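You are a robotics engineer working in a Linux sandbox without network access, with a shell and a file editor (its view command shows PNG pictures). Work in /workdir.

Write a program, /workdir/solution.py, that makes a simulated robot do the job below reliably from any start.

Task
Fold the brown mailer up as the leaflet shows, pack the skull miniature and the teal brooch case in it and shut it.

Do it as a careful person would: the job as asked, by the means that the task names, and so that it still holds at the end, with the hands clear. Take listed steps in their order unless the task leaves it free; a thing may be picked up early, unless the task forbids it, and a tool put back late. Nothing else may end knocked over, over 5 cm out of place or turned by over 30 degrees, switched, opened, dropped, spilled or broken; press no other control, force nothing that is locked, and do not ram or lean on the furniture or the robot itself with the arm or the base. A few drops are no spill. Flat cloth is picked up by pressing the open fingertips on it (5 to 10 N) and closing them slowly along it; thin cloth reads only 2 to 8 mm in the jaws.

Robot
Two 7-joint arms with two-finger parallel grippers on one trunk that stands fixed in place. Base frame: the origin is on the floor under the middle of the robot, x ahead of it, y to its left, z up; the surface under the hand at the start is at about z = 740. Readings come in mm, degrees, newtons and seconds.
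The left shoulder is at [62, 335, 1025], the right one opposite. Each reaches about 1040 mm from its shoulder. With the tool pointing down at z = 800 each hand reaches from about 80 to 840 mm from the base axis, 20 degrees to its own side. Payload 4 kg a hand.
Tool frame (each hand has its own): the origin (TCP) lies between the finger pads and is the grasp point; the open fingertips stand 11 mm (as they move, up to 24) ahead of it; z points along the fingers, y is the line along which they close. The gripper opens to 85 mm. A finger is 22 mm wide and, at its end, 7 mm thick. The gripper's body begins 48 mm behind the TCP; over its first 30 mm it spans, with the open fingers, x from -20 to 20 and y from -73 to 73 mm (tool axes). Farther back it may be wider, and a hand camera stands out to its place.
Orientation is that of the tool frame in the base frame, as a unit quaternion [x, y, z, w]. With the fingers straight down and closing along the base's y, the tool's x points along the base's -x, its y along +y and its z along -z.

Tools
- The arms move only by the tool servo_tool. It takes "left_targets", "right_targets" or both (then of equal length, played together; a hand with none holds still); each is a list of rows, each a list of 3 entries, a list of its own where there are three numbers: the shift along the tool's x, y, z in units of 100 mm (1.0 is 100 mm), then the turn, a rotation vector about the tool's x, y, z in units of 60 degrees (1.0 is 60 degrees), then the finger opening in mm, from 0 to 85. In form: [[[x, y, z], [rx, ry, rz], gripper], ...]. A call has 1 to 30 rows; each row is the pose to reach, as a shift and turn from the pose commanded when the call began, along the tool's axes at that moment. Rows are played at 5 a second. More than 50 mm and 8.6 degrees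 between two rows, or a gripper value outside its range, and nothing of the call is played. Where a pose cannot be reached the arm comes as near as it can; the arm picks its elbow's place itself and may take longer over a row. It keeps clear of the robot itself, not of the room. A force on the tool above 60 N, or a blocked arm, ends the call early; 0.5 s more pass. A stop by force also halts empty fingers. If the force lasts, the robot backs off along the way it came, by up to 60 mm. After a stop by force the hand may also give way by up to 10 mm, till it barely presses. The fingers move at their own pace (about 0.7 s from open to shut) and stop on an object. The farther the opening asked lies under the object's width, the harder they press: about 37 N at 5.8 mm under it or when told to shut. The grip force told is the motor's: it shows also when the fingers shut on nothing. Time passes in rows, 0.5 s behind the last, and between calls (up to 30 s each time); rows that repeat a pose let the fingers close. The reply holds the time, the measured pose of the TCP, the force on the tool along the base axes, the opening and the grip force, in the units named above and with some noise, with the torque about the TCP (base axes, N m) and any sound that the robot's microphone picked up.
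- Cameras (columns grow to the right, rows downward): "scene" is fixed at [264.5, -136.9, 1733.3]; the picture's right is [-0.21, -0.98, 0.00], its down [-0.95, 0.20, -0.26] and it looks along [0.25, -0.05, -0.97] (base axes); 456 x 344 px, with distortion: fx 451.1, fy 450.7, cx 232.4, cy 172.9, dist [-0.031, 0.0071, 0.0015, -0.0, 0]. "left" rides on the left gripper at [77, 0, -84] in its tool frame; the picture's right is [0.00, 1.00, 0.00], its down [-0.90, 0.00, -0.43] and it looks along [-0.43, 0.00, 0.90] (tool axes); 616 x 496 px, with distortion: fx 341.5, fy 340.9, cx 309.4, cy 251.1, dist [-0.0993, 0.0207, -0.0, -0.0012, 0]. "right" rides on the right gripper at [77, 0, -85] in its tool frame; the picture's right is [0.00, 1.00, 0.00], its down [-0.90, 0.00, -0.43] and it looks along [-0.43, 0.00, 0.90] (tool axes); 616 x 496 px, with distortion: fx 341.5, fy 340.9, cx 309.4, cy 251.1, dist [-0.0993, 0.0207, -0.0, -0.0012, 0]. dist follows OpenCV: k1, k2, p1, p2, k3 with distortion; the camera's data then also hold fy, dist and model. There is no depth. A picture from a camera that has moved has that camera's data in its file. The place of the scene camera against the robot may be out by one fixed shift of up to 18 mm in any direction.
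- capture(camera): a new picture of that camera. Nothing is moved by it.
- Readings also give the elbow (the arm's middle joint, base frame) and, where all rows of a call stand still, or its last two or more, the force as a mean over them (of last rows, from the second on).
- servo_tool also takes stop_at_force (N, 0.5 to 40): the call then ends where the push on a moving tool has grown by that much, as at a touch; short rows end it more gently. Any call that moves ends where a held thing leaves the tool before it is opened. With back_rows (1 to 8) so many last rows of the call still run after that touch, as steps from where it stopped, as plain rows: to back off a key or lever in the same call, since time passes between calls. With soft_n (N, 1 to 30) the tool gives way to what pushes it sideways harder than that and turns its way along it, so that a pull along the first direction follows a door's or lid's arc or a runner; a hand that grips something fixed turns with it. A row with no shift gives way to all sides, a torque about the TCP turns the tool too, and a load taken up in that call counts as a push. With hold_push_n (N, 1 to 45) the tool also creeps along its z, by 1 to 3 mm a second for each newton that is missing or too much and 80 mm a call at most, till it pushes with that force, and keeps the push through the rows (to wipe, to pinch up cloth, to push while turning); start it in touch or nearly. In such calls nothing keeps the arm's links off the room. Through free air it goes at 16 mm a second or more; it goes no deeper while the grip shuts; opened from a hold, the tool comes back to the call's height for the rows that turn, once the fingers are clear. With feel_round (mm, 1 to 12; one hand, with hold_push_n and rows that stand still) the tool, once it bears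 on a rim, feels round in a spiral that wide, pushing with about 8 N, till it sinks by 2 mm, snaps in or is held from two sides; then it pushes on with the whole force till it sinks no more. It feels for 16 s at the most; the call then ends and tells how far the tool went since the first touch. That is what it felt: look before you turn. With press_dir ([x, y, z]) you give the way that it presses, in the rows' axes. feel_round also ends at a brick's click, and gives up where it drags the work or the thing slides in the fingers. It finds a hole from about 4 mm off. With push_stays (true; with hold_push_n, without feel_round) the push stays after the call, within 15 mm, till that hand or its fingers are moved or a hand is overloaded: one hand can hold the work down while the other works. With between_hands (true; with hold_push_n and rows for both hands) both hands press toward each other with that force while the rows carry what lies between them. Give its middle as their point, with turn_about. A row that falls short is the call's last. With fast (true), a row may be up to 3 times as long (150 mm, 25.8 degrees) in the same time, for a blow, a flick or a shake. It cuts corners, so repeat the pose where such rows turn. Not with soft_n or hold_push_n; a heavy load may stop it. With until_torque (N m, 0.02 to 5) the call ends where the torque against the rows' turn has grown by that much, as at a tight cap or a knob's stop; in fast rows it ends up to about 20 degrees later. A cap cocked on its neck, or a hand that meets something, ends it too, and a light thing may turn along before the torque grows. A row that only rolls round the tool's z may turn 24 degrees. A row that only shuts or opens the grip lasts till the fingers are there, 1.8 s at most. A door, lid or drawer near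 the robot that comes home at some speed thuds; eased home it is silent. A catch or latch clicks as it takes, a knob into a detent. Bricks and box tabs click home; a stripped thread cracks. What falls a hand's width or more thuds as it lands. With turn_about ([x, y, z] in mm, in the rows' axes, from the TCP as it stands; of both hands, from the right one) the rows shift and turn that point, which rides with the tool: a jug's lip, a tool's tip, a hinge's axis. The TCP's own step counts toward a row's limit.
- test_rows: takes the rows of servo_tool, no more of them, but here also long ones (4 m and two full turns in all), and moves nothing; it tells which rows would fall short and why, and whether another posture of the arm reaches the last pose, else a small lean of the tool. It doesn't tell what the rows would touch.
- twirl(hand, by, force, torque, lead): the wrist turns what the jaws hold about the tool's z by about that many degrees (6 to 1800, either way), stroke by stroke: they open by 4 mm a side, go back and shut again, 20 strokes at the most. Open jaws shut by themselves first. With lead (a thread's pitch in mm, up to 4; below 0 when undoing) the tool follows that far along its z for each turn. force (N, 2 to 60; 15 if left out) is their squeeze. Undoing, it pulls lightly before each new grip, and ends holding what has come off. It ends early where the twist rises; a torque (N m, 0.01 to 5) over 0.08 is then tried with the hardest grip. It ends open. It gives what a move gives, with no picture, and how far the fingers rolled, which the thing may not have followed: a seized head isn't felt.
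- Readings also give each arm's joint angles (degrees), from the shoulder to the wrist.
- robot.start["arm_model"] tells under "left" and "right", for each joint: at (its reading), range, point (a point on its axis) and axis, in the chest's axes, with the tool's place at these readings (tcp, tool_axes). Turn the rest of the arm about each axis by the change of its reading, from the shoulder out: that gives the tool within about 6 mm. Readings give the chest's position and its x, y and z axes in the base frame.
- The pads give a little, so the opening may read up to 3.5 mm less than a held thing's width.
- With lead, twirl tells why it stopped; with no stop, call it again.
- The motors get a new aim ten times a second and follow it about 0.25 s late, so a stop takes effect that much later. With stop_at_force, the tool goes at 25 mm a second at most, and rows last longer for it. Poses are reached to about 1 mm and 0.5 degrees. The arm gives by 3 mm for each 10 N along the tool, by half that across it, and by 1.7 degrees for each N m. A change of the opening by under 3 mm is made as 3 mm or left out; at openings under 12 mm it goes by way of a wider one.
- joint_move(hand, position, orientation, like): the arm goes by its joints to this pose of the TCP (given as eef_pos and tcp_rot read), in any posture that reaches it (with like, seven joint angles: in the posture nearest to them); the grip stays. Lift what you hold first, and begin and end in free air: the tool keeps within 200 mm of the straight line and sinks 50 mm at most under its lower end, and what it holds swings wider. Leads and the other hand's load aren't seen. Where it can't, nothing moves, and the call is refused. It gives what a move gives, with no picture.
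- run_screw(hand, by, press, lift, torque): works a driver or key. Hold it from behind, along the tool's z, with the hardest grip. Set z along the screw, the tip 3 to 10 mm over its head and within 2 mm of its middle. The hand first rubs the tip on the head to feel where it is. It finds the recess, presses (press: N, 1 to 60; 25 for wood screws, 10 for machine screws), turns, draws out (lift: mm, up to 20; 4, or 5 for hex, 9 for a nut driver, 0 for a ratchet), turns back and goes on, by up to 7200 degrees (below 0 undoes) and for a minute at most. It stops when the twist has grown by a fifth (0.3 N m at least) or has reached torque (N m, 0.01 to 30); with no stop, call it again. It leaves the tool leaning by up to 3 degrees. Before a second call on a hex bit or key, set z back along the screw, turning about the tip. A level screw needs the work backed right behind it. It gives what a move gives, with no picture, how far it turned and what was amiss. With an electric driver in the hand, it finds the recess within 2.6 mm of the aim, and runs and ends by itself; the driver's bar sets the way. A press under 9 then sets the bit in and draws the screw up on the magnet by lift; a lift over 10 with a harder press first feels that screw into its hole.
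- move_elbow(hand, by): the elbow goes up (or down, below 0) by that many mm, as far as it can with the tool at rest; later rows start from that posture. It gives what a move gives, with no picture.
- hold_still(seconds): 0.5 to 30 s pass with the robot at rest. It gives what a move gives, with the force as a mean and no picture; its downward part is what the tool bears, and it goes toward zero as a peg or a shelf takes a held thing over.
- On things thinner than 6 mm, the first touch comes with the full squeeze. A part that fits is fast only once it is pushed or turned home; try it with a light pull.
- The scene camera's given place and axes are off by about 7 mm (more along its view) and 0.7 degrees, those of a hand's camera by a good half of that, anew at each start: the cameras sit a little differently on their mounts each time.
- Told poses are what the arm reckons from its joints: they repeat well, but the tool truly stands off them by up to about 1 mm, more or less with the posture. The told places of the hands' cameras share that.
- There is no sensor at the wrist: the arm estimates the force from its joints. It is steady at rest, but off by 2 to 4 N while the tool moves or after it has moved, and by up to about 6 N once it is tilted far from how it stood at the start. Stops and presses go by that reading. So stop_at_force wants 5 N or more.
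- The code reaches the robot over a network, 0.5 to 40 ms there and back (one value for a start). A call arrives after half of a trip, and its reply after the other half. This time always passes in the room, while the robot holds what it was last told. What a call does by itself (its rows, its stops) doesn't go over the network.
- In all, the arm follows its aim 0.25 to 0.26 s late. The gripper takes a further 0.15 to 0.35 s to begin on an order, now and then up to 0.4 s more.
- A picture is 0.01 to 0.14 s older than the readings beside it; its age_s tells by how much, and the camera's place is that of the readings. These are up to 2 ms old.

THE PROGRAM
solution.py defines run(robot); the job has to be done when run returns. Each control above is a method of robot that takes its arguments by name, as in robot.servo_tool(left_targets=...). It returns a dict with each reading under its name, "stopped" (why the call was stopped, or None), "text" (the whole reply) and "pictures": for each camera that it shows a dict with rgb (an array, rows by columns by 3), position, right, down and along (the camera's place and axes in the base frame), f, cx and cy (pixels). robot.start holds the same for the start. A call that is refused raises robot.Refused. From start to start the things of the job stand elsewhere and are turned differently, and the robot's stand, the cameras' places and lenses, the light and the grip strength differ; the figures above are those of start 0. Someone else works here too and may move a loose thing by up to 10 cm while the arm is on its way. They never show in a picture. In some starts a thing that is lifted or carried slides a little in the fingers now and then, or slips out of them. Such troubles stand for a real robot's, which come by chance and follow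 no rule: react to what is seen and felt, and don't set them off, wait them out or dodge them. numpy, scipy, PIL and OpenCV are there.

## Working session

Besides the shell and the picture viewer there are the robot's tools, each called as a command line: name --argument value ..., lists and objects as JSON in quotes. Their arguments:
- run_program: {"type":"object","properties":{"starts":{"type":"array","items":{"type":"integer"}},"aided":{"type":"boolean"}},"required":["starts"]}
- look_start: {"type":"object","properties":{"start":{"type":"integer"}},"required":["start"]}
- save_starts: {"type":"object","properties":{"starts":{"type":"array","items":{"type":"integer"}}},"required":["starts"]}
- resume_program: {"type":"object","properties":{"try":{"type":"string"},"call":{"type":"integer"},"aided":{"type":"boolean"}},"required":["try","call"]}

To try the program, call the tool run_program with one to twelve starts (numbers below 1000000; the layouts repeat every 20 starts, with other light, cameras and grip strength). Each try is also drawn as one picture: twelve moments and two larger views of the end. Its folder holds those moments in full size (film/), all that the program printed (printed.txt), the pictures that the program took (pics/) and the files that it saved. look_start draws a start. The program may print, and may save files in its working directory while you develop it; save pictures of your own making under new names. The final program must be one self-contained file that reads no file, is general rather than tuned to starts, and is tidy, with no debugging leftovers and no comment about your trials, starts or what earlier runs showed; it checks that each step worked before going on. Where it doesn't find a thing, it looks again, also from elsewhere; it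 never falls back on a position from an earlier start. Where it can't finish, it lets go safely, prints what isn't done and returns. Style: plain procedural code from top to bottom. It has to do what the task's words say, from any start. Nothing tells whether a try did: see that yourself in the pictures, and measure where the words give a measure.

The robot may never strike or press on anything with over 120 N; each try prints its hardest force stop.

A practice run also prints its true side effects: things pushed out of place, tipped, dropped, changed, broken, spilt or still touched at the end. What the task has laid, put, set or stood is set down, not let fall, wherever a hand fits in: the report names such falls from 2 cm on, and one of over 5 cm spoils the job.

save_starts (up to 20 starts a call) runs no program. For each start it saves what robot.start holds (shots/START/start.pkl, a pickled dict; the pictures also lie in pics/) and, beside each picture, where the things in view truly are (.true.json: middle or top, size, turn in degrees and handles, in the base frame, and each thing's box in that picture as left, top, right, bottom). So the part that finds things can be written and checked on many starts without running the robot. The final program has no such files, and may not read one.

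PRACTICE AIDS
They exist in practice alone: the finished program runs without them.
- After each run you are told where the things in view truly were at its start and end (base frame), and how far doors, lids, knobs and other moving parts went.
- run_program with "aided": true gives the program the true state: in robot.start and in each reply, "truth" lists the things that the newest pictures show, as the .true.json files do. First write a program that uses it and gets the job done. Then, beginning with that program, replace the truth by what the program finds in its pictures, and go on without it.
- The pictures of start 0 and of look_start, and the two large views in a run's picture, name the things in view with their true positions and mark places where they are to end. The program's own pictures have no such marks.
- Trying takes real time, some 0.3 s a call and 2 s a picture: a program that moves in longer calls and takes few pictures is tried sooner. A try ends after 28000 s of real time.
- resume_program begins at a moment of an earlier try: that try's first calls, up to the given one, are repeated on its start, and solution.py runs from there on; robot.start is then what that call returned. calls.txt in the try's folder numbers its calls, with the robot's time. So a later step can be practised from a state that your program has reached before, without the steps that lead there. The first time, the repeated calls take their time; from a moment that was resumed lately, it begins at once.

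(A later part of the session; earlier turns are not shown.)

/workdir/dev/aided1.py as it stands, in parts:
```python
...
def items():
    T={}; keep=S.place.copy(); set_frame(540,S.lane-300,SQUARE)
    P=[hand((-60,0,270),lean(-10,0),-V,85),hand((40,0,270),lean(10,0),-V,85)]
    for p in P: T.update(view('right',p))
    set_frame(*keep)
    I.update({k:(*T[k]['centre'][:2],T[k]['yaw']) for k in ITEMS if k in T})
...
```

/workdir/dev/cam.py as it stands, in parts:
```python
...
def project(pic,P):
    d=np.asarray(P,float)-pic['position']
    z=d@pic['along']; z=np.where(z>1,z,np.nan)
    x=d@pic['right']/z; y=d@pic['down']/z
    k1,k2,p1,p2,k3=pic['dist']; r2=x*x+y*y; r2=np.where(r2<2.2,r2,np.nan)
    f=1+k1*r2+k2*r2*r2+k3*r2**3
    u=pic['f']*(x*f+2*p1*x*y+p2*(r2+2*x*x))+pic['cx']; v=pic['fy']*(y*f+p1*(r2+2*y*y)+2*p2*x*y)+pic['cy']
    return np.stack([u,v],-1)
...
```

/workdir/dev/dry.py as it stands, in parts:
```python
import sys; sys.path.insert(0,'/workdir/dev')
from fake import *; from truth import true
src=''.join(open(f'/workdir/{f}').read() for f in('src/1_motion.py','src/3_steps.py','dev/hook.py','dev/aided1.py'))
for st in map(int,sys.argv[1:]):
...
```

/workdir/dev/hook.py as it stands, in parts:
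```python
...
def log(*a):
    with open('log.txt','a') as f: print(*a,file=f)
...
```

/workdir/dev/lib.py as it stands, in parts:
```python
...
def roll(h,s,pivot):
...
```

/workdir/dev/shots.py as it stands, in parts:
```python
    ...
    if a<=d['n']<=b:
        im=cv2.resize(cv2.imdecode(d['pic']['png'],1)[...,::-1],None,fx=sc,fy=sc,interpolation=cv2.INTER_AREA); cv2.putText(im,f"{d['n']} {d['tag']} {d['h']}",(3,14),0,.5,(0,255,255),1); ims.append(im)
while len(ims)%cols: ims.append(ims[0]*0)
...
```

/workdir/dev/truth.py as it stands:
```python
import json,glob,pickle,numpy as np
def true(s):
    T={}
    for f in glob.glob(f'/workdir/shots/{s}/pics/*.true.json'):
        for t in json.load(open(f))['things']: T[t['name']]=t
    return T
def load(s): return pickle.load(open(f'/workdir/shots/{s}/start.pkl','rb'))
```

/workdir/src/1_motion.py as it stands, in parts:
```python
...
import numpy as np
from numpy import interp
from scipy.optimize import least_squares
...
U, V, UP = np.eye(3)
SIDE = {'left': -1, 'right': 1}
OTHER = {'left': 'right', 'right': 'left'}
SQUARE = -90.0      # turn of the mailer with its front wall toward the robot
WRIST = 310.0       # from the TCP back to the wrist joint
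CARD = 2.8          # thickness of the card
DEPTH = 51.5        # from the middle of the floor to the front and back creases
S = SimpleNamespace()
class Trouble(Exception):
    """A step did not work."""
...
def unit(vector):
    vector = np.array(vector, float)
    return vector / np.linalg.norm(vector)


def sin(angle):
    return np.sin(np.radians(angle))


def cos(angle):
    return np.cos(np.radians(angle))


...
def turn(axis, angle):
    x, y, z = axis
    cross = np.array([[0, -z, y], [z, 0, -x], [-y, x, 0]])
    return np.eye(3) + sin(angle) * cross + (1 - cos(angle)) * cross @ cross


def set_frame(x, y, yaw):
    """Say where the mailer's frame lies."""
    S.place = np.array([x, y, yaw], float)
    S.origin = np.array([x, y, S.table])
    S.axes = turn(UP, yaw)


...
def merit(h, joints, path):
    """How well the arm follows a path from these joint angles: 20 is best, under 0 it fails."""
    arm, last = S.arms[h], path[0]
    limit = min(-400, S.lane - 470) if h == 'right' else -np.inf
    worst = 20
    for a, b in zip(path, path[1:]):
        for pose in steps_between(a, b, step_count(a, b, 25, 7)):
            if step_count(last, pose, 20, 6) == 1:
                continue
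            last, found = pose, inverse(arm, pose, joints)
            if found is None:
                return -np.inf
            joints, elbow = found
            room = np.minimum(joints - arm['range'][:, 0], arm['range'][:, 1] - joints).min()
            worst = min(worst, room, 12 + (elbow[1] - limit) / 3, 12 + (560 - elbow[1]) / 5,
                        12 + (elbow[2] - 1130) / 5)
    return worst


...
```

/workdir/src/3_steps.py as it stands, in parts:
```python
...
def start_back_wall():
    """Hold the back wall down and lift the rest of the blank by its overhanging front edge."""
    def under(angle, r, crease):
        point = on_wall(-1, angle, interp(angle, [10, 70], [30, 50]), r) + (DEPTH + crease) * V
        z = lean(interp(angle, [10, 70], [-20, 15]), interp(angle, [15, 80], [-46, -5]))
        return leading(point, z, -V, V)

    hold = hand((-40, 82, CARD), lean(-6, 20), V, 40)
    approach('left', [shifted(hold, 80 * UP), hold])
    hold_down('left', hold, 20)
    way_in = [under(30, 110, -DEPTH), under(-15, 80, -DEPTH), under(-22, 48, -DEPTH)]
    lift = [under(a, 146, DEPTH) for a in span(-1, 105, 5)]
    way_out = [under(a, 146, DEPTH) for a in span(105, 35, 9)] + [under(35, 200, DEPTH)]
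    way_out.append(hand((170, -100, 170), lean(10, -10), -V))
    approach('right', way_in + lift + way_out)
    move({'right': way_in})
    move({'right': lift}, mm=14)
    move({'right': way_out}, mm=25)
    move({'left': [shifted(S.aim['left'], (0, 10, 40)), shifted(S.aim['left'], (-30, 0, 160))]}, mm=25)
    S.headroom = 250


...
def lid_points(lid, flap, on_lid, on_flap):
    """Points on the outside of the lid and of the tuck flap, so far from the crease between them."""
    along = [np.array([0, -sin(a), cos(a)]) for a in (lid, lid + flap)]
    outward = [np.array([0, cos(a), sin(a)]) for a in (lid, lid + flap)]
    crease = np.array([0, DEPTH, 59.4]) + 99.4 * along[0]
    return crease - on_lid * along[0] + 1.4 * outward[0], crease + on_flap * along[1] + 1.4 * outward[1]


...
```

View /workdir/runs/047_start15/film.png

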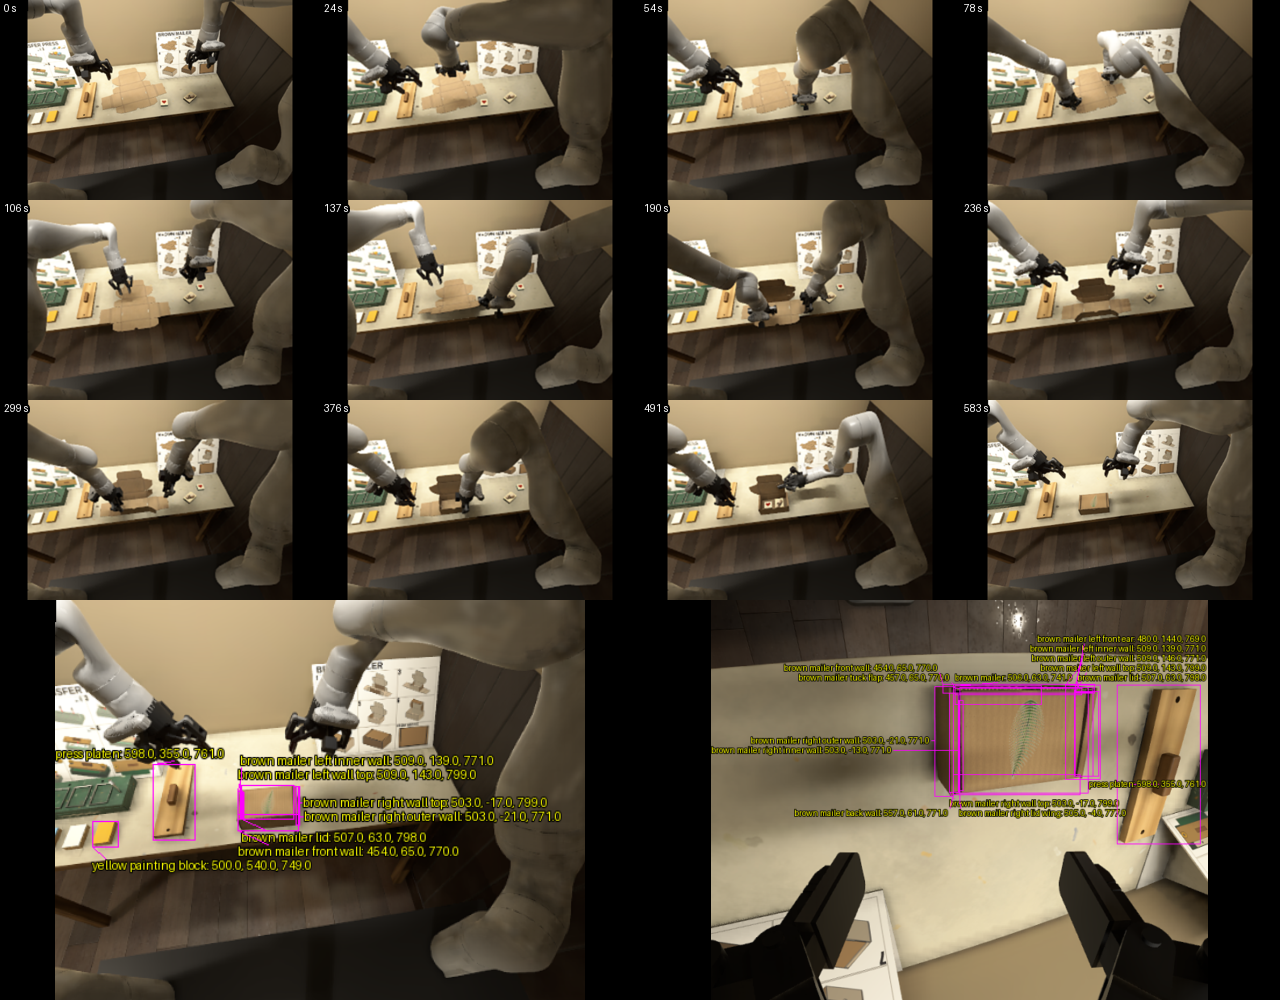

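```bash
cd /workdir; python - <<'E'
s=open('src/1_motion.py').read()
s=s.replace("12 + (elbow[2] - 1130) / 5)","12 + (elbow[2] - 1130) / 5, 12 + (np.hypot(*elbow[:2]) - 130) / 6)")
open('src/1_motion.py','w').write(s)
E
cat > dev/data.py <<'E'
import pickle,glob,cv2,numpy as np
np.set_printoptions(precision=1,suppress=True,linewidth=200)
def load(run):
    D=pickle.load(open(sorted(glob.glob(f'/workdir/runs/{run}*'))[-1]+'/data.pkl','rb'))
    for d in D: d['pic']=dict(d['pic']); d['pic']['rgb']=cv2.imdecode(d['pic'].pop('png'),1)
    return D
def sheet(ims,cols,sc=.55,name='s'):
    ims=[cv2.resize(i if i.ndim==3 else np.dstack([i]*3),None,fx=sc,fy=sc,interpolation=cv2.INTER_AREA if sc<1 else cv2.INTER_NEAREST) for i in ims]
    while len(ims)%cols: ims.append(ims[0]*0)
    cv2.imwrite(f'/workdir/view/{name}.png',np.vstack([np.hstack(ims[i:i+cols]) for i in range(0,len(ims),cols)])[...,::-1])
E
python - <<'E'
import sys; sys.path.insert(0,'/workdir/dev')
from data import *
D=load('047_start6'); print([(d['n'],d['tag'],d['h'][0]) for d in D]); print({k:v for k,v in D[0]['pic'].items() if k!='rgb'})
ims=[]
for d in D[10:]:
    im=d['pic']['rgb'].copy(); cv2.putText(im,f"{d['n']} {d['tag']} {d['h']}",(3,25),0,1,(255,255,0),2); ims.append(im[:400])
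sheet(ims[4:],6,.42)
E
```

```text
[(3, 'cal', 'l'), (5, 'cal', 'l'), (7, 'cal', 'l'), (9, 'cal', 'l'), (11, 'cal', 'l'), (15, 'cal', 'r'), (17, 'cal', 'r'), (19, 'cal', 'r'), (21, 'cal', 'r'), (23, 'cal', 'r'), (25, 'items', 'r'), (31, 'items', 'r'), (33, 'items', 'r'), (35, 'items', 'r'), (53, 'slide', 'l'), (64, 'slide', 'l'), (90, 'bw1', 'l'), (98, 'bw2', 'l'), (120, 'fw', 'r'), (122, 'fw', 'l'), (131, 'push', 'l'), (143, 'earsL', 'l'), (162, 'earsR', 'r'), (168, 'nudge', 'r'), (181, 'rollR', 'r'), (201, 'rollL', 'l'), (203, 'rollL', 'r'), (210, 'pack', 'r'), (216, 'pack', 'r'), (218, 'pack', 'r'), (220, 'pack', 'r'), (225, 'pack', 'r'), (231, 'pack', 'r'), (233, 'pack', 'r'), (235, 'pack', 'r'), (237, 'pack', 'r'), (242, 'pack', 'r'), (248, 'pack', 'r'), (250, 'pack', 'r'), (275, 'wings', 'l'), (277, 'wings', 'r'), (282, 'hold', 'r'), (284, 'hold', 'l'), (294, 'shut', 'r'), (301, 'shut', 'l'), (303, 'shut', 'r')]
{'position': array([ 569.9,   31.2, 1099.4]), 'right': array([-0., -1.,  0.]), 'down': array([-1.,  0.,  0.]), 'along': array([-0., -0., -1.]), 'f': 341.5, 'cx': 309.4, 'cy': 251.1, 'fy': 340.9, 'dist': array([-0.1,  0. , -0. , -0. ,  0. ]), 'model': 'radial', 'age_s': 0.035}
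```

View /workdir/view/s.png

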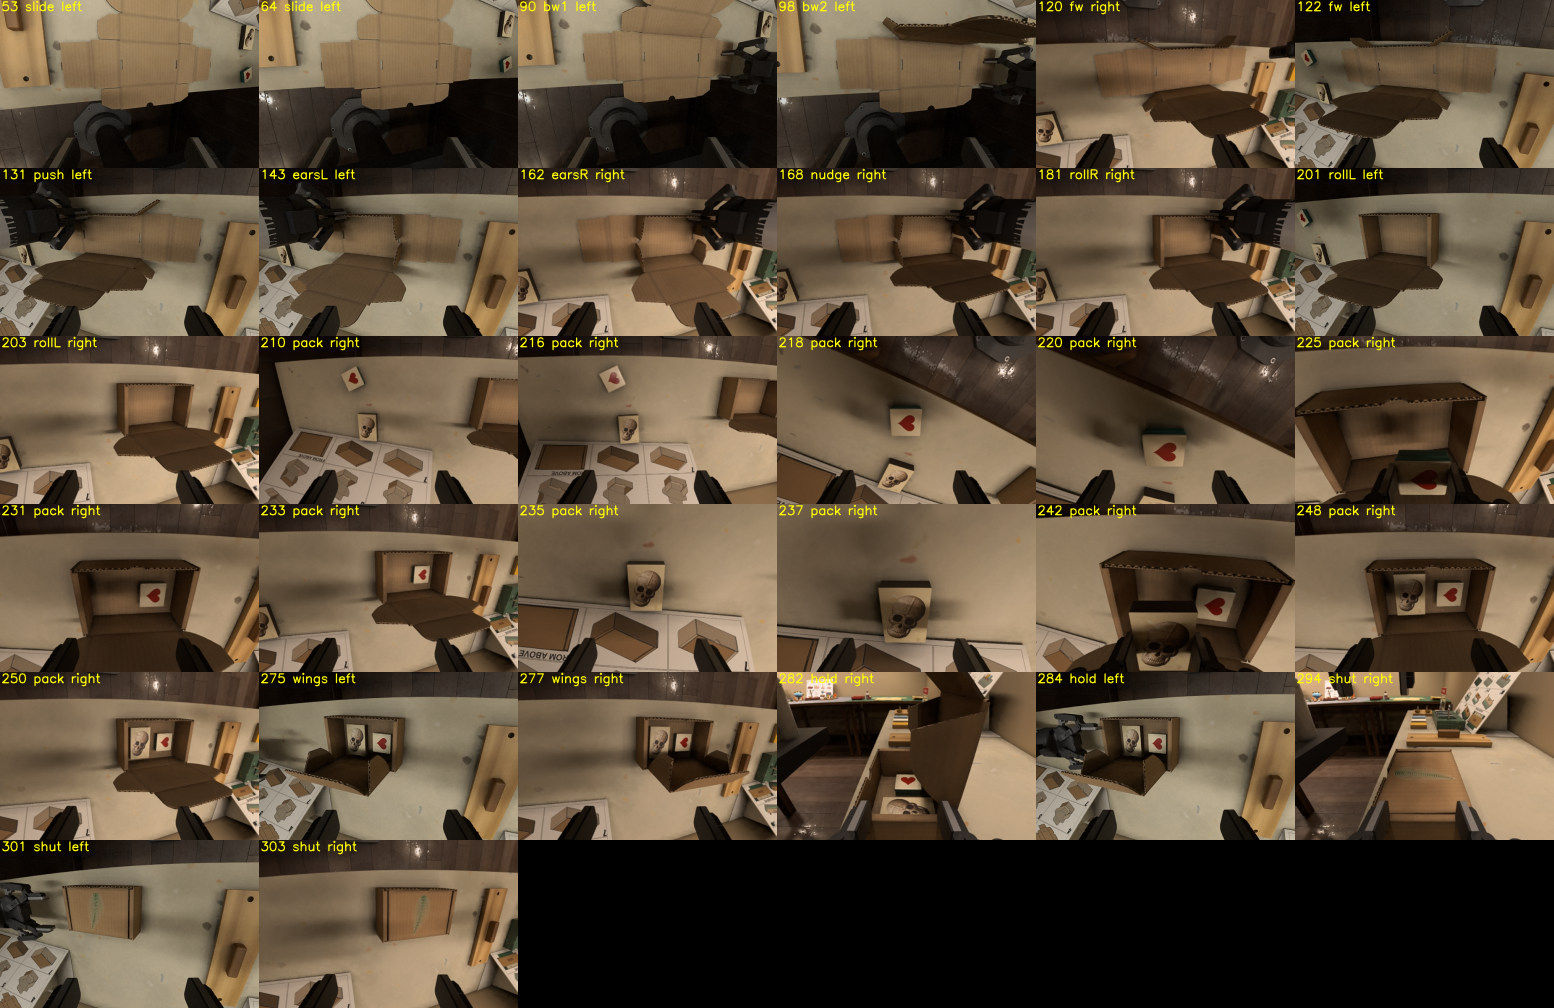

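```bash
cd /workdir; python - <<'E'
import sys; sys.path.insert(0,'/workdir/dev')
from data import *
ims=[]
for run,ns in(('047_start6',(17,168,250)),('047_start15',(3,203,234)),('047_start9',(17,153,258))):
  for d in load(run):
    if d['n'] in ns or (run=='047_start15' and d['n']==195):
        rgb=d['pic']['rgb']; L=np.log(cv2.GaussianBlur(rgb.astype(np.float32),(0,0),.8)+4)
        a=L[...,0]-L[...,1]; b=L[...,1]-L[...,2]
        f=lambda x,lo,hi:cv2.applyColorMap(np.clip((x-lo)/(hi-lo)*255,0,255).astype(np.uint8),cv2.COLORMAP_TURBO)[...,::-1]
        ims+=[rgb[:380],f(a,-.05,.55)[:380],f(b,0,.8)[:380]]
sheet(ims[:24],6,.44)
E
```

```text
(no output)
```

View /workdir/view/s.png

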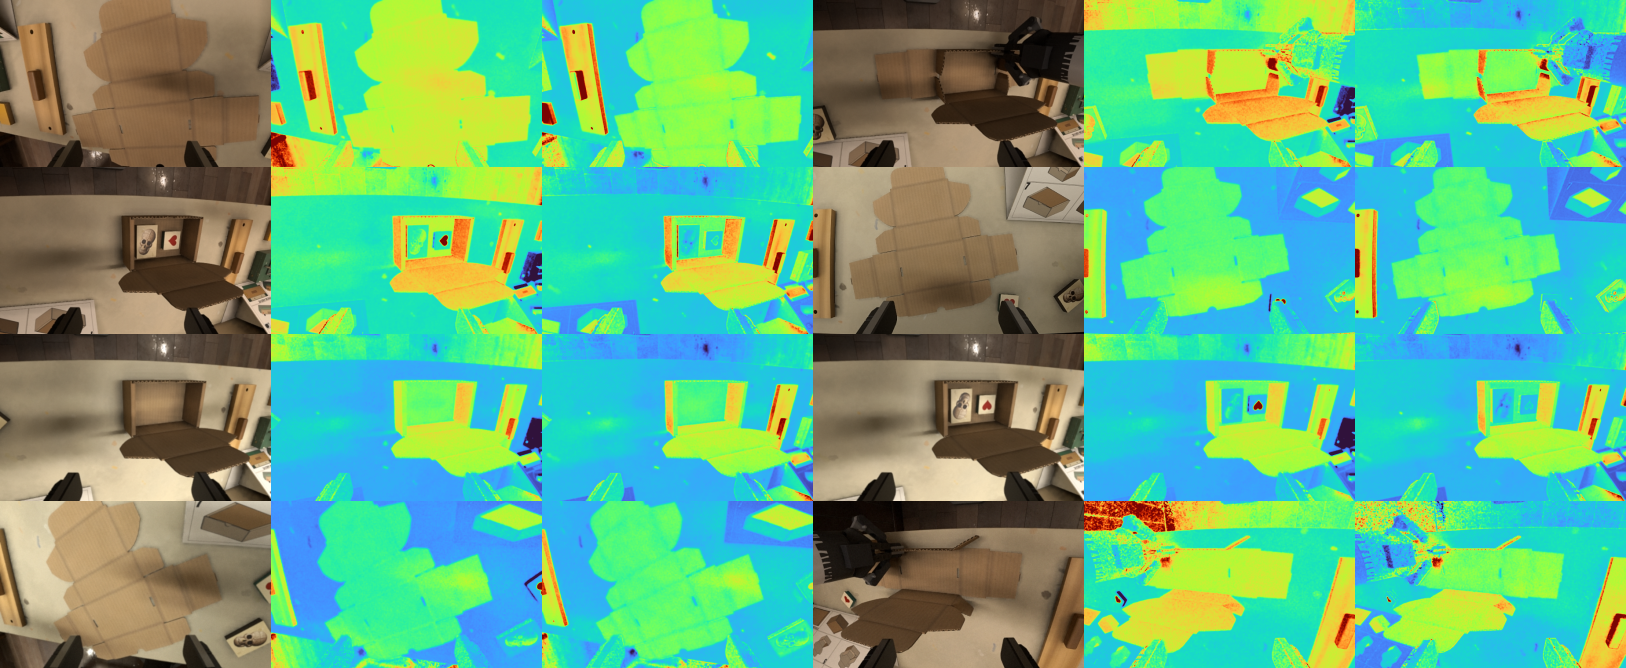

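save_starts --starts '[20,21,22,23,24,25,26,27,28,29,30,31,32,33,34,35,36,37,38,39]'

```text
shots/20: start.pkl, pics/000_scene.true.json, pics/000_right.true.json, pics/000_left.true.json
shots/21: start.pkl, pics/000_scene.true.json, pics/000_right.true.json, pics/000_left.true.json
shots/22: start.pkl, pics/000_scene.true.json, pics/000_right.true.json, pics/000_left.true.json
shots/23: start.pkl, pics/000_scene.true.json, pics/000_right.true.json, pics/000_left.true.json
shots/24: start.pkl, pics/000_scene.true.json, pics/000_right.true.json, pics/000_left.true.json
shots/25: start.pkl, pics/000_scene.true.json, pics/000_right.true.json, pics/000_left.true.json
shots/26: start.pkl, pics/000_scene.true.json, pics/000_right.true.json, pics/000_left.true.json
shots/27: start.pkl, pics/000_scene.true.json, pics/000_right.true.json, pics/000_left.true.json
shots/28: start.pkl, pics/000_scene.true.json, pics/000_right.true.json, pics/000_left.true.json
shots/29: start.pkl, pics/000_scene.true.json, pics/000_right.true.json, pics/000_left.true.json
shots/30: start.pkl, pics/000_scene.true.json, pics/000_right.true.json, pics/000_left.true.json
shots/31: start.pkl, pics/000_scene.true.json, pics/000_right.true.json, pics/000_left.true.json
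shots/32: start.pkl, pics/000_scene.true.json, pics/000_right.true.json, pics/000_left.true.json
shots/33: start.pkl, pics/000_scene.true.json, pics/000_right.true.json, pics/000_left.true.json
shots/34: start.pkl, pics/000_scene.true.json, pics/000_right.true.json, pics/000_left.true.json
shots/35: start.pkl, pics/000_scene.true.json, pics/000_right.true.json, pics/000_left.true.json
shots/36: start.pkl, pics/000_scene.true.json, pics/000_right.true.json, pics/000_left.true.json
shots/37: start.pkl, pics/000_scene.true.json, pics/000_right.true.json, pics/000_left.true.json
shots/38: start.pkl, pics/000_scene.true.json, pics/000_right.true.json, pics/000_left.true.json
shots/39: start.pkl, pics/000_scene.true.json, pics/000_right.true.json, pics/000_left.true.json
```

```bash
cd /workdir; python - <<'E'
import sys; sys.path.insert(0,'/workdir/dev')
import numpy as np,cv2
from truth import *; from cam import project
np.set_printoptions(precision=2,suppress=True,linewidth=200)
for s in range(40):
    st=load(s); T=true(s); m=T['brown mailer']; c=np.array(m['centre']); a=np.radians(m['yaw'])
    R=np.array([[np.cos(a),-np.sin(a),0],[np.sin(a),np.cos(a),0],[0,0,1]])
    g=np.array([(u,v,1) for u in range(-190,191,10) for v in range(-40,41,10)])@R.T+c
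    t=np.array([(x,y,740) for x in range(440,640,8) for y in range(-450,300,8)])
    o=f'{s:2d} z{c[2]:.0f} {c[:2]} '
    for h in('left','right'):
        p=st['pictures'][h]; rgb=p['rgb']; L=np.log(cv2.GaussianBlur(rgb.astype(np.float32),(0,0),1)+4)
        def samp(P):
            q=project(p,P); ok=(q[:,0]>5)&(q[:,0]<610)&(q[:,1]>5)&(q[:,1]<285); q=q[ok].astype(int); return L[q[:,1],q[:,0]]
        rel=(t-c)@R; tt=t[(np.abs(rel[:,0])>215)|(rel[:,1]<-120)|((np.abs(rel[:,0])>135)&(np.abs(rel[:,1])>60))]
        A,B=samp(tt),samp(g)
        f=lambda X:np.median(np.c_[X[:,0]-X[:,1],X[:,1]-X[:,2]],0)
        if len(A)>30: o+=f'| {h[0]} t{f(A)} lum{np.exp(np.median(A[:,1])):.0f} '
        if len(A)>30 and len(B)>30: o+=f'd{f(B)-f(A)} '
    print(o)
E
```

```text
 0 z741 [529. -17.] | l t[0.07 0.19] lum165 d[0.11 0.13] | r t[0.07 0.2 ] lum193 d[0.11 0.12] 
 1 z741 [624.  -6.] | l t[0.11 0.22] lum147 d[0.13 0.13] | r t[0.11 0.23] lum168 d[0.11 0.14] 
 2 z741 [530. 126.] | l t[-0.01  0.2 ] lum131 d[0.14 0.13] | r t[0.07 0.22] lum135 d[0.13 0.14] 
 3 z741 [565.  19.] | l t[0.09 0.2 ] lum144 d[0.13 0.12] | r t[0.08 0.2 ] lum143 d[0.11 0.12] 
 4 z741 [514.  47.] | l t[0.05 0.23] lum158 d[0.13 0.13] | r t[0.05 0.21] lum167 d[0.11 0.12] 
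 5 z741 [527.  42.] | l t[0.09 0.22] lum137 d[0.14 0.13] | r t[0.07 0.2 ] lum144 d[0.11 0.12] 
 6 z741 [514. -21.] | l t[0.08 0.19] lum139 d[0.11 0.13] | r t[0.15 0.23] lum151 d[0.11 0.13] 
 7 z741 [597.  99.] | l t[0.03 0.17] lum174 d[0.11 0.13] | r t[0.04 0.16] lum159 d[0.11 0.12] 
 8 z741 [519.  53.] | l t[0.01 0.17] lum159 d[0.12 0.13] | r t[0.06 0.2 ] lum144 d[0.11 0.12] 
 9 z741 [534.  51.] | l t[0.15 0.25] lum130 d[0.14 0.13] | r t[0.09 0.23] lum119 d[0.1  0.11] 
10 z741 [625. 102.] | l t[0.1  0.23] lum158 d[0.13 0.14] | r t[0.1 0.2] lum165 d[0.12 0.15] 
11 z741 [534.  82.] | l t[0.1  0.27] lum158 d[0.12 0.14] | r t[0.11 0.27] lum177 d[0.11 0.12] 
12 z741 [593.  97.] | l t[0.11 0.29] lum137 d[0.14 0.13] | r t[0.14 0.28] lum143 d[0.11 0.13] 
13 z741 [561.  29.] | l t[0.08 0.26] lum125 d[0.12 0.14] | r t[0.07 0.25] lum155 d[0.11 0.12] 
14 z741 [579. -43.] | l t[0.08 0.23] lum190 d[0.11 0.13] | r t[0.1  0.24] lum176 d[0.11 0.13] 
15 z741 [591.  65.] | l t[0.09 0.21] lum147 d[0.11 0.14] | r t[0.09 0.21] lum155 d[0.11 0.11] 
16 z741 [546. -17.] | l t[0.11 0.26] lum153 d[0.12 0.12] | r t[0.08 0.25] lum181 d[0.13 0.13] 
17 z741 [524.  87.] | l t[0.09 0.24] lum151 d[0.11 0.12] | r t[0.08 0.24] lum136 d[0.1  0.12] 
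18 z741 [589.  18.] | l t[0.08 0.22] lum156 d[0.11 0.13] | r t[0.08 0.22] lum166 d[0.11 0.13] 
19 z741 [501.  57.] | l t[0.12 0.26] lum147 d[0.14 0.14] | r t[0.04 0.22] lum140 d[0.13 0.13] 
20 z741 [529. -17.] | l t[0.22 0.28] lum169 d[0.11 0.14] | r t[0.06 0.2 ] lum152 d[0.11 0.13] 
21 z741 [624.  -6.] | l t[0.1  0.24] lum113 d[0.12 0.12] | r t[0.06 0.22] lum153 d[0.11 0.12] 
22 z741 [530. 126.] | l t[0.11 0.21] lum170 d[0.11 0.14] | r t[0.1  0.26] lum145 d[0.11 0.11] 
23 z741 [565.  19.] | l t[0.1  0.21] lum159 d[0.12 0.13] | r t[0.07 0.2 ] lum166 d[0.11 0.14] 
24 z741 [514.  47.] | l t[0.09 0.19] lum137 d[0.11 0.13] | r t[0.09 0.22] lum138 d[0.1  0.12] 
25 z741 [527.  42.] | l t[0.04 0.11] lum149 d[0.13 0.13] | r t[0.06 0.14] lum133 d[0.11 0.12] 
26 z741 [514. -21.] | l t[0.1  0.24] lum131 d[0.1  0.11] | r t[0.07 0.22] lum158 d[0.11 0.13] 
27 z741 [597.  99.] | l t[0.09 0.24] lum149 d[0.1  0.12] | r t[0.11 0.26] lum115 d[0.1  0.11] 
28 z741 [519.  53.] | l t[0.03 0.19] lum183 d[0.11 0.14] | r t[0.05 0.2 ] lum159 d[0.11 0.12] 
29 z741 [534.  51.] | l t[0.03 0.19] lum145 d[0.13 0.12] | r t[0.08 0.2 ] lum133 d[0.11 0.12] 
30 z741 [625. 102.] | l t[0.04 0.2 ] lum197 d[0.11 0.12] | r t[0.1  0.25] lum170 d[0.11 0.12] 
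31 z741 [534.  82.] | l t[0.09 0.2 ] lum158 d[0.11 0.12] | r t[0.05 0.16] lum159 d[0.11 0.11] 
32 z741 [593.  97.] | l t[0.03 0.18] lum203 d[0.11 0.12] | r t[0.   0.14] lum214 d[0.09 0.11] 
33 z741 [561.  29.] | l t[0.04 0.2 ] lum154 d[0.12 0.14] | r t[-0.01  0.17] lum149 d[0.11 0.12] 
34 z741 [579. -43.] | l t[0.07 0.19] lum152 d[0.11 0.13] | r t[0.11 0.21] lum152 d[0.11 0.13] 
35 z741 [591.  65.] | l t[0.09 0.2 ] lum176 d[0.12 0.14] | r t[0.1 0.2] lum177 d[0.11 0.13] 
36 z741 [546. -17.] | l t[0.07 0.2 ] lum166 d[0.11 0.12] | r t[0.06 0.19] lum164 d[0.11 0.11] 
37 z741 [524.  87.] | l t[0.11 0.21] lum153 d[0.14 0.14] | r t[0.1 0.2] lum152 d[0.11 0.14] 
38 z741 [589.  18.] | l t[0.07 0.24] lum151 d[0.12 0.13] | r t[0.04 0.14] lum158 d[0.11 0.12] 
39 z741 [501.  57.] | l t[0.09 0.22] lum189 d[0.12 0.15] | r t[0.1  0.23] lum164 d[0.11 0.13] 
```

```bash
cd /workdir; cat > src/2_vision.py <<'E'


# ---------------------------------------------------------------- pictures

MAP_FROM, MAP_TO = np.array([300, -640]), np.array([900, 560])     # part of the table that is mapped


def project(view, points, mount=None):
    """Pixels of points in the base frame; `mount` is how far the camera sits off its given place."""
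    mount = S.mount[view.h] if mount is None else mount
    local = (points - view.position) @ view.axes - mount[:3]
    local = local @ Rotation.from_rotvec(mount[3:], degrees=True).as_matrix()
    x, y = np.moveaxis(np.clip(local[..., :2] / np.maximum(local[..., 2:], 1), -1.5, 1.5), -1, 0)
    k1, k2, p1, p2, k3 = view.dist
    r2 = x * x + y * y
    radial = 1 + k1 * r2 + k2 * r2 ** 2 + k3 * r2 ** 3
    return np.stack([view.f * (x * radial + 2 * p1 * x * y + p2 * (r2 + 2 * x * x)) + view.cx,
                     view.fy * (y * radial + 2 * p2 * x * y + p1 * (r2 + 2 * y * y)) + view.cy], -1)


def sample(layer, pixels, outside=0.0):
    pixels = pixels.astype(np.float32)
    return cv2.remap(layer, pixels[..., 0], pixels[..., 1], cv2.INTER_LINEAR, borderValue=(outside,) * 3)


def map_points(step, height=0.0):
    x, y = np.meshgrid(*(np.arange(a, b, step) for a, b in zip(MAP_FROM, MAP_TO)), indexing='ij')
    return np.dstack([x, y, np.full(x.shape, S.table + height)])


def ramp(value, zero, one):
    return np.clip((value - zero) / (one - zero), 0, 1).astype(np.float32)


def analyse(h, picture):
    """A picture as layers that tell its colours against the table's own: brown card is warmer."""
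    view = SimpleNamespace(h=h, **picture)
    view.axes = np.column_stack([view.right, view.down, view.along])
    logs = np.log(cv2.GaussianBlur(view.rgb.astype(np.float32), (0, 0), 0.9) + 4)
    red, green, blue = np.moveaxis(logs, 2, 0)
    layers = np.dstack([green, (red - blue) / 0.24, red - 1.9 * green + 0.9 * blue])
    points = map_points(6)
    seen = sample(layers, project(view, points))[np.abs(points[..., 0] - 530) < 100]
    seen = seen[seen[:, 0] > max(3.5, seen[:, 0].max() - 0.9)]
    if len(seen) < 30:
        raise Trouble('the camera does not see the table')
    levels = np.arange(-1, 4, 0.05)
    counts = (np.abs(seen[:, 1] - levels[:, None]) < 0.15).sum(1)
    level = levels[np.argmax(counts > 0.3 * counts.max())]
    for _ in range(4):
        plain = np.median(seen[np.abs(seen[:, 1] - level) < 0.35], axis=0)
        level = plain[1]
    view.light, view.warm, view.red = (layer.copy() for layer in np.moveaxis(layers - plain, 2, 0))
    view.table = ramp(np.abs(view.warm), 0.6, 0.4) * ramp(np.abs(view.red), 0.09, 0.05) * ramp(view.light, -1.2, -0.9)
    view.card = ramp(view.warm, 0.5, 0.7) * ramp(np.abs(view.red), 0.14, 0.08) * ramp(view.light, -2, -1.6)
    return view


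# ---------------------------------------------------------------- seeing the mailer

def build_panels():
    """For each panel its parent, a point and the direction of its crease, and its flat outline."""
    def both(half):
        return half + [(-u, v) for u, v in half[::-1]]

    ear = [(80, 54), (123, 54), (125.5, 57), (125.5, 90), (102, 106), (80, 106)]
    wing = [(71.5, 111), (80, 112.5), (90, 117.5), (100, 125.5), (110, 138), (120, 154), (120, 185), (71.5, 201.5)]
    panels = {'floor': (None, 0 * U, U, both([(83.2, -DEPTH), (83.2, DEPTH)])),
              'front wall': ('floor', -DEPTH * V, -U, both([(80, -108.7), (80, -DEPTH)])),
              'back wall': ('floor', DEPTH * V, U, both([(80, DEPTH), (80, 109.5)])),
              'lid': ('back wall', 109.5 * V, U, both([(71.5, 109.5), (71.5, 208.9)])),
              'tuck flap': ('lid', 208.9 * V, U, both([(67, 208.9), (67, 240), (61, 254), (47, 260)]))}
    for h, s in SIDE.items():
        for name, parent, outline in (
                ('front ear', 'front wall', [(u, -v) for u, v in ear]), ('back ear', 'back wall', ear),
                ('wing', 'lid', wing),
                ('outer wall', 'floor', [(83.2, -52.5), (141.3, -52.5), (141.3, 52.5), (83.2, 52.5)]),
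                ('wall top', h + ' outer wall', [(141.3, -48.5), (148.2, -48.5), (148.2, 48.5), (141.3, 48.5)]),
                ('inner wall', h + ' wall top', [(148.2, -48), (202.2, -45), (202.2, 45), (148.2, 48)])):
            panels[f'{h} {name}'] = (parent, s * outline[0][0] * U, -s * V, [(s * u, v) for u, v in outline])
    return panels


PANELS = build_panels()


def panel_rims(angles):
    """For each panel, points along its rim on both faces, and the way out of it at each."""
    frames, rims = {None: (np.eye(3), CARD / 2 * UP)}, {}
    for name, (parent, crease, axis, outline) in PANELS.items():
        axes, origin = frames[parent]
        fold = turn(axis, angles.get(name, 0))
        axes, origin = frames[name] = axes @ fold, origin + axes @ (crease - fold @ crease)
        corners = np.c_[outline, np.zeros(len(outline))]
        points, ways = [], []
        for a, b in zip(corners, np.roll(corners, -1, 0)):
            count = int(np.linalg.norm(b - a) / 6) + 1
            points.append(np.linspace(a, b, 2 * count + 1)[1::2])
            ways += [unit(b - a)] * count
        faces = np.array([-CARD / 2 * UP, CARD / 2 * UP])[:, None]
        rims[name] = SimpleNamespace(points=(np.vstack(points) + faces) @ axes.T + origin, along=np.array(ways) @ axes.T,
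                                     corners=(corners + faces).reshape(-1, 3) @ axes.T + origin)
    return rims


def placed(place, points):
    return points @ turn(UP, place[2]).T + (place[0], place[1], S.table)


def fill(shape, polygons):
    mask = np.zeros(shape, np.uint8)
    for polygon in polygons:
        cv2.fillConvexPoly(mask, cv2.convexHull(np.round(polygon * 8).astype(np.int32)), 1, shift=3)
    return mask.astype(np.float32)


def silhouette(view, place, rims):
    return fill(view.light.shape, [project(view, placed(place, np.vstack([*rim.points, rim.corners])))
                                   for rim in rims.values()])


def search(views, yaws):
    """The place where the mailer covers the most card and the least table, and how well it fits."""
    rims, step, half = panel_rims(S.angles), 4, 70
    evidence = [sample(view.card - view.table, project(view, map_points(step))) for view in views]
    best = (-np.inf, S.place)
    for yaw in yaws:
        score = 0
        for view, layer in zip(views, evidence):
            shadows = []
            for rim in rims.values():
                rays = placed((*S.place[:2], yaw), rim.corners) - view.position
                ground = view.position + rays * (S.table - view.position[2]) / np.minimum(rays[:, 2:], -30)
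                shadows.append((ground[:, :2] - S.place[:2])[:, ::-1] / step + half)
            kernel = fill((2 * half + 1,) * 2, shadows)
            score = score + cv2.filter2D(layer, -1, kernel / kernel.sum(), borderType=cv2.BORDER_CONSTANT)
        cell = np.array(np.unravel_index(score.argmax(), score.shape))
        best = max(best, (score.max() / len(views), np.r_[MAP_FROM + step * cell, yaw]), key=lambda b: b[0])
    return best


def find_edges(view, place, rims, names, reach):
    """Where the outline of these panels truly lies: model points, image normals and pixels found."""
    points, normals = [], []
    for rim in (rims[name] for name in names):
        pixels = project(view, placed(place, rim.points))
        tangent = project(view, placed(place, rim.points[0] + rim.along)) - pixels[0]
        normal = tangent[:, ::-1] * (1, -1) / np.maximum(np.linalg.norm(tangent, axis=1, keepdims=True), 1e-6)
        normal *= np.sign(((pixels.mean(0) - pixels.mean((0, 1))) * normal).sum(1, keepdims=True))
        points.append(rim.points[(pixels * normal).sum(2).argmax(0), np.arange(len(normal))])
        normals.append(normal)
    points, normals = np.vstack(points), np.vstack(normals)
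    offsets = np.arange(-reach - 4, reach + 5)
    lines = project(view, placed(place, points))[:, None] + offsets[:, None] * normals[:, None]
    free = sample(silhouette(view, place, rims), lines, 1)[:, reach + 6:reach + 11].max(1) < 0.1
    warm = sample(np.clip(view.warm, 0, 1.3), lines)
    card, table = (sliding_window_view(sample(layer, lines), 3, 1).mean(2) for layer in (view.card, view.table))
    drops = sliding_window_view(-np.diff(warm), 8, 1)
    score = drops @ np.hanning(10)[1:-1] * (card[:, :-6] > 0.5) * (table[:, 6:] > 0.5)
    rows, best = np.arange(len(points)), (score - 0.01 * np.abs(offsets[4:-4])).argmax(1)
    weights = np.maximum(drops[rows, best], 0) ** 2 + 1e-9
    shift = weights @ np.arange(-3.5, 4) / weights.sum(1)
    good = free & (score[rows, best] > 0.35)
    return points[good], normals[good], (lines[rows, best + 4] + shift[:, None] * normals)[good]


def fit_outline(views, place, names, calibrate=False):
    """Refine the mailer's place, and the cameras' too if asked. Tells how many edge points agree."""
    rims, hands = panel_rims(S.angles), sorted({view.h for view in views}) if calibrate else []
    start = np.array(place, float)

    def misses(x, edges):
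        mounts = dict(zip(hands, x[3:].reshape(-1, 6)))
        return [((project(view, placed(x, points), mounts.get(view.h)) - pixels) * normals).sum(1)
                for view, (points, normals, pixels) in zip(views, edges)]

    def residuals(x, edges):
        priors = x[3:].reshape(-1, 6) / (2, 2, 2, 0.2, 0.2, 0.2)
        return np.r_[np.concatenate(misses(x, edges)), priors.ravel(), (x[:3] - start) / 20]

    for reach in (14, 7, 3):
        edges = [find_edges(view, place, rims, names, reach) for view in views]
        x = np.concatenate([place] + [S.mount[h] for h in hands])
        x = least_squares(residuals, x, args=(edges,), loss='soft_l1', f_scale=reach / 4, max_nfev=15).x
        place = x[:3]
        S.mount.update(zip(hands, x[3:].reshape(-1, 6)))
    return place, [int((np.abs(miss) < 1.5).sum()) for miss in misses(x, edges)]
E
sed -i 's/^from numpy import interp/from numpy import interp\nfrom numpy.lib.stride_tricks import sliding_window_view/' src/1_motion.py
cat > dev/vis.py <<'E'
import sys,time; sys.path.insert(0,'/workdir/dev')
from data import *
exec(open('/workdir/src/1_motion.py').read()+open('/workdir/src/2_vision.py').read())
NAME={'front wall':'front wall','back wall':'back wall','lid':'lid','tuck flap':'tuck flap'}
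def reset():
    S.table=740.; S.mount={h:np.zeros(6) for h in SIDE}; S.angles={}; set_frame(540,30,SQUARE)
def tplace(d):
    m=d['truth'].get('brown mailer'); return None if m is None else np.array([*m['centre'][:2],m['yaw']])
def tangles(d): return {k.replace('lid wing','wing'):v['now'] for k,v in d['truth'].items() if 'now' in v}
def overlay(view,place,names,angles=None):
    im=view.rgb.copy(); rims=panel_rims(S.angles if angles is None else angles)
    for r in rims.values():
        for p in project(view,placed(place,r.points[1])): cv2.circle(im,tuple(int(round(c)) for c in p),0,(0,255,255),-1)
    for p in find_edges(view,place,rims,names,3)[2]: cv2.circle(im,tuple(int(round(c)) for c in p),1,(255,0,0),-1)
    return im
def calibrated(D):
    reset(); V_=[analyse(d['h'],d['pic']) for d in D if d['tag']=='cal']
    sc,pl=search(V_[:1],np.arange(-180,180,5)); pl2,n=fit_outline(V_,pl,PANELS,True); return V_,sc,pl,pl2,n
E
python - <<'E'
import sys; sys.path.insert(0,'/workdir/dev')
from vis import *
for run in('047_start6','047_start9','047_start12','047_start15','046_start6','046_start9','043'):
    D=load(run); t=time.time(); V_,sc,pl,pl2,n=calibrated(D)
    print(run,round(sc,2),pl,pl2,tplace(D[0]),n,'\n    ',S.mount['left'].round(2).tolist(),S.mount['right'].round(2).tolist(),round(time.time()-t,1))
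    if run=='047_start9': sheet([overlay(v,pl2,PANELS)[:420] for v in V_[0:10:2]]+[(np.dstack([V_[3].card,V_[3].table,V_[3].table*0])*255).astype(np.uint8)[:420]],3,.8)
E
```

```text
047_start6 0.94 [512 -20 -80] [513.9 -19.5 -79. ] [514. -21. -78.] [207, 187, 168, 162, 211, 208, 180, 220, 210, 218] 
     [-0.59, -4.13, 9.75, -0.36, -0.4, 0.81] [2.36, -3.94, 0.57, -0.08, 0.2, 0.34] 0.9
047_start9 0.9 [536  52 -65] [534.5  51.2 -64.8] [534.  51. -64.] [214, 167, 182, 189, 191, 186, 194, 164, 182, 209] 
     [2.32, -0.21, 3.71, -0.29, -0.34, 1.0] [2.8, 1.3, -3.06, 0.01, 0.35, 0.85] 0.7
047_start12 0.9 [584 100 155] [592.8  97.2 153.6] [593.  97. 153.] [200, 169, 190, 183, 199, 184, 176, 194, 181, 199] 
     [0.24, -1.53, 5.65, 0.27, 0.39, -1.16] [1.62, -2.04, 3.22, 0.2, 0.53, -0.62] 0.8
047_start15 0.92 [592  68 -80] [590.7  64.1 -79.4] [591.  65. -80.] [232, 178, 223, 236, 244, 231, 200, 149, 203, 255] 
     [0.08, 0.96, 0.12, -0.21, 0.5, -0.32] [-1.39, -0.37, 9.76, -0.16, 0.26, -0.13] 0.8
046_start6 0.94 [512 -20 -80] [514.  -19.7 -78.9] [514. -21. -78.] [208, 186, 169, 165, 216, 209, 179, 191, 212, 218] 
     [-0.81, -4.25, 9.64, -0.37, -0.35, 0.72] [2.76, -4.13, 0.61, -0.13, 0.16, 0.22] 0.8
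046_start9 0.9 [536  52 -65] [534.5  51.2 -64.8] [534.  51. -64.] [207, 163, 184, 186, 201, 174, 188, 161, 182, 204] 
     [2.38, -0.22, 3.72, -0.3, -0.34, 1.0] [3.03, 0.88, -3.09, -0.05, 0.31, 0.85] 0.8
043 0.92 [588  60 -80] [590.9  64.2 -79.6] [591.  65. -80.] [245, 218, 225, 230, 177, 255, 214, 147, 232, 192] 
     [0.78, 1.85, 0.36, -0.08, 0.4, -0.15] [-1.86, -0.74, 9.88, -0.17, 0.24, 0.04] 0.8
```

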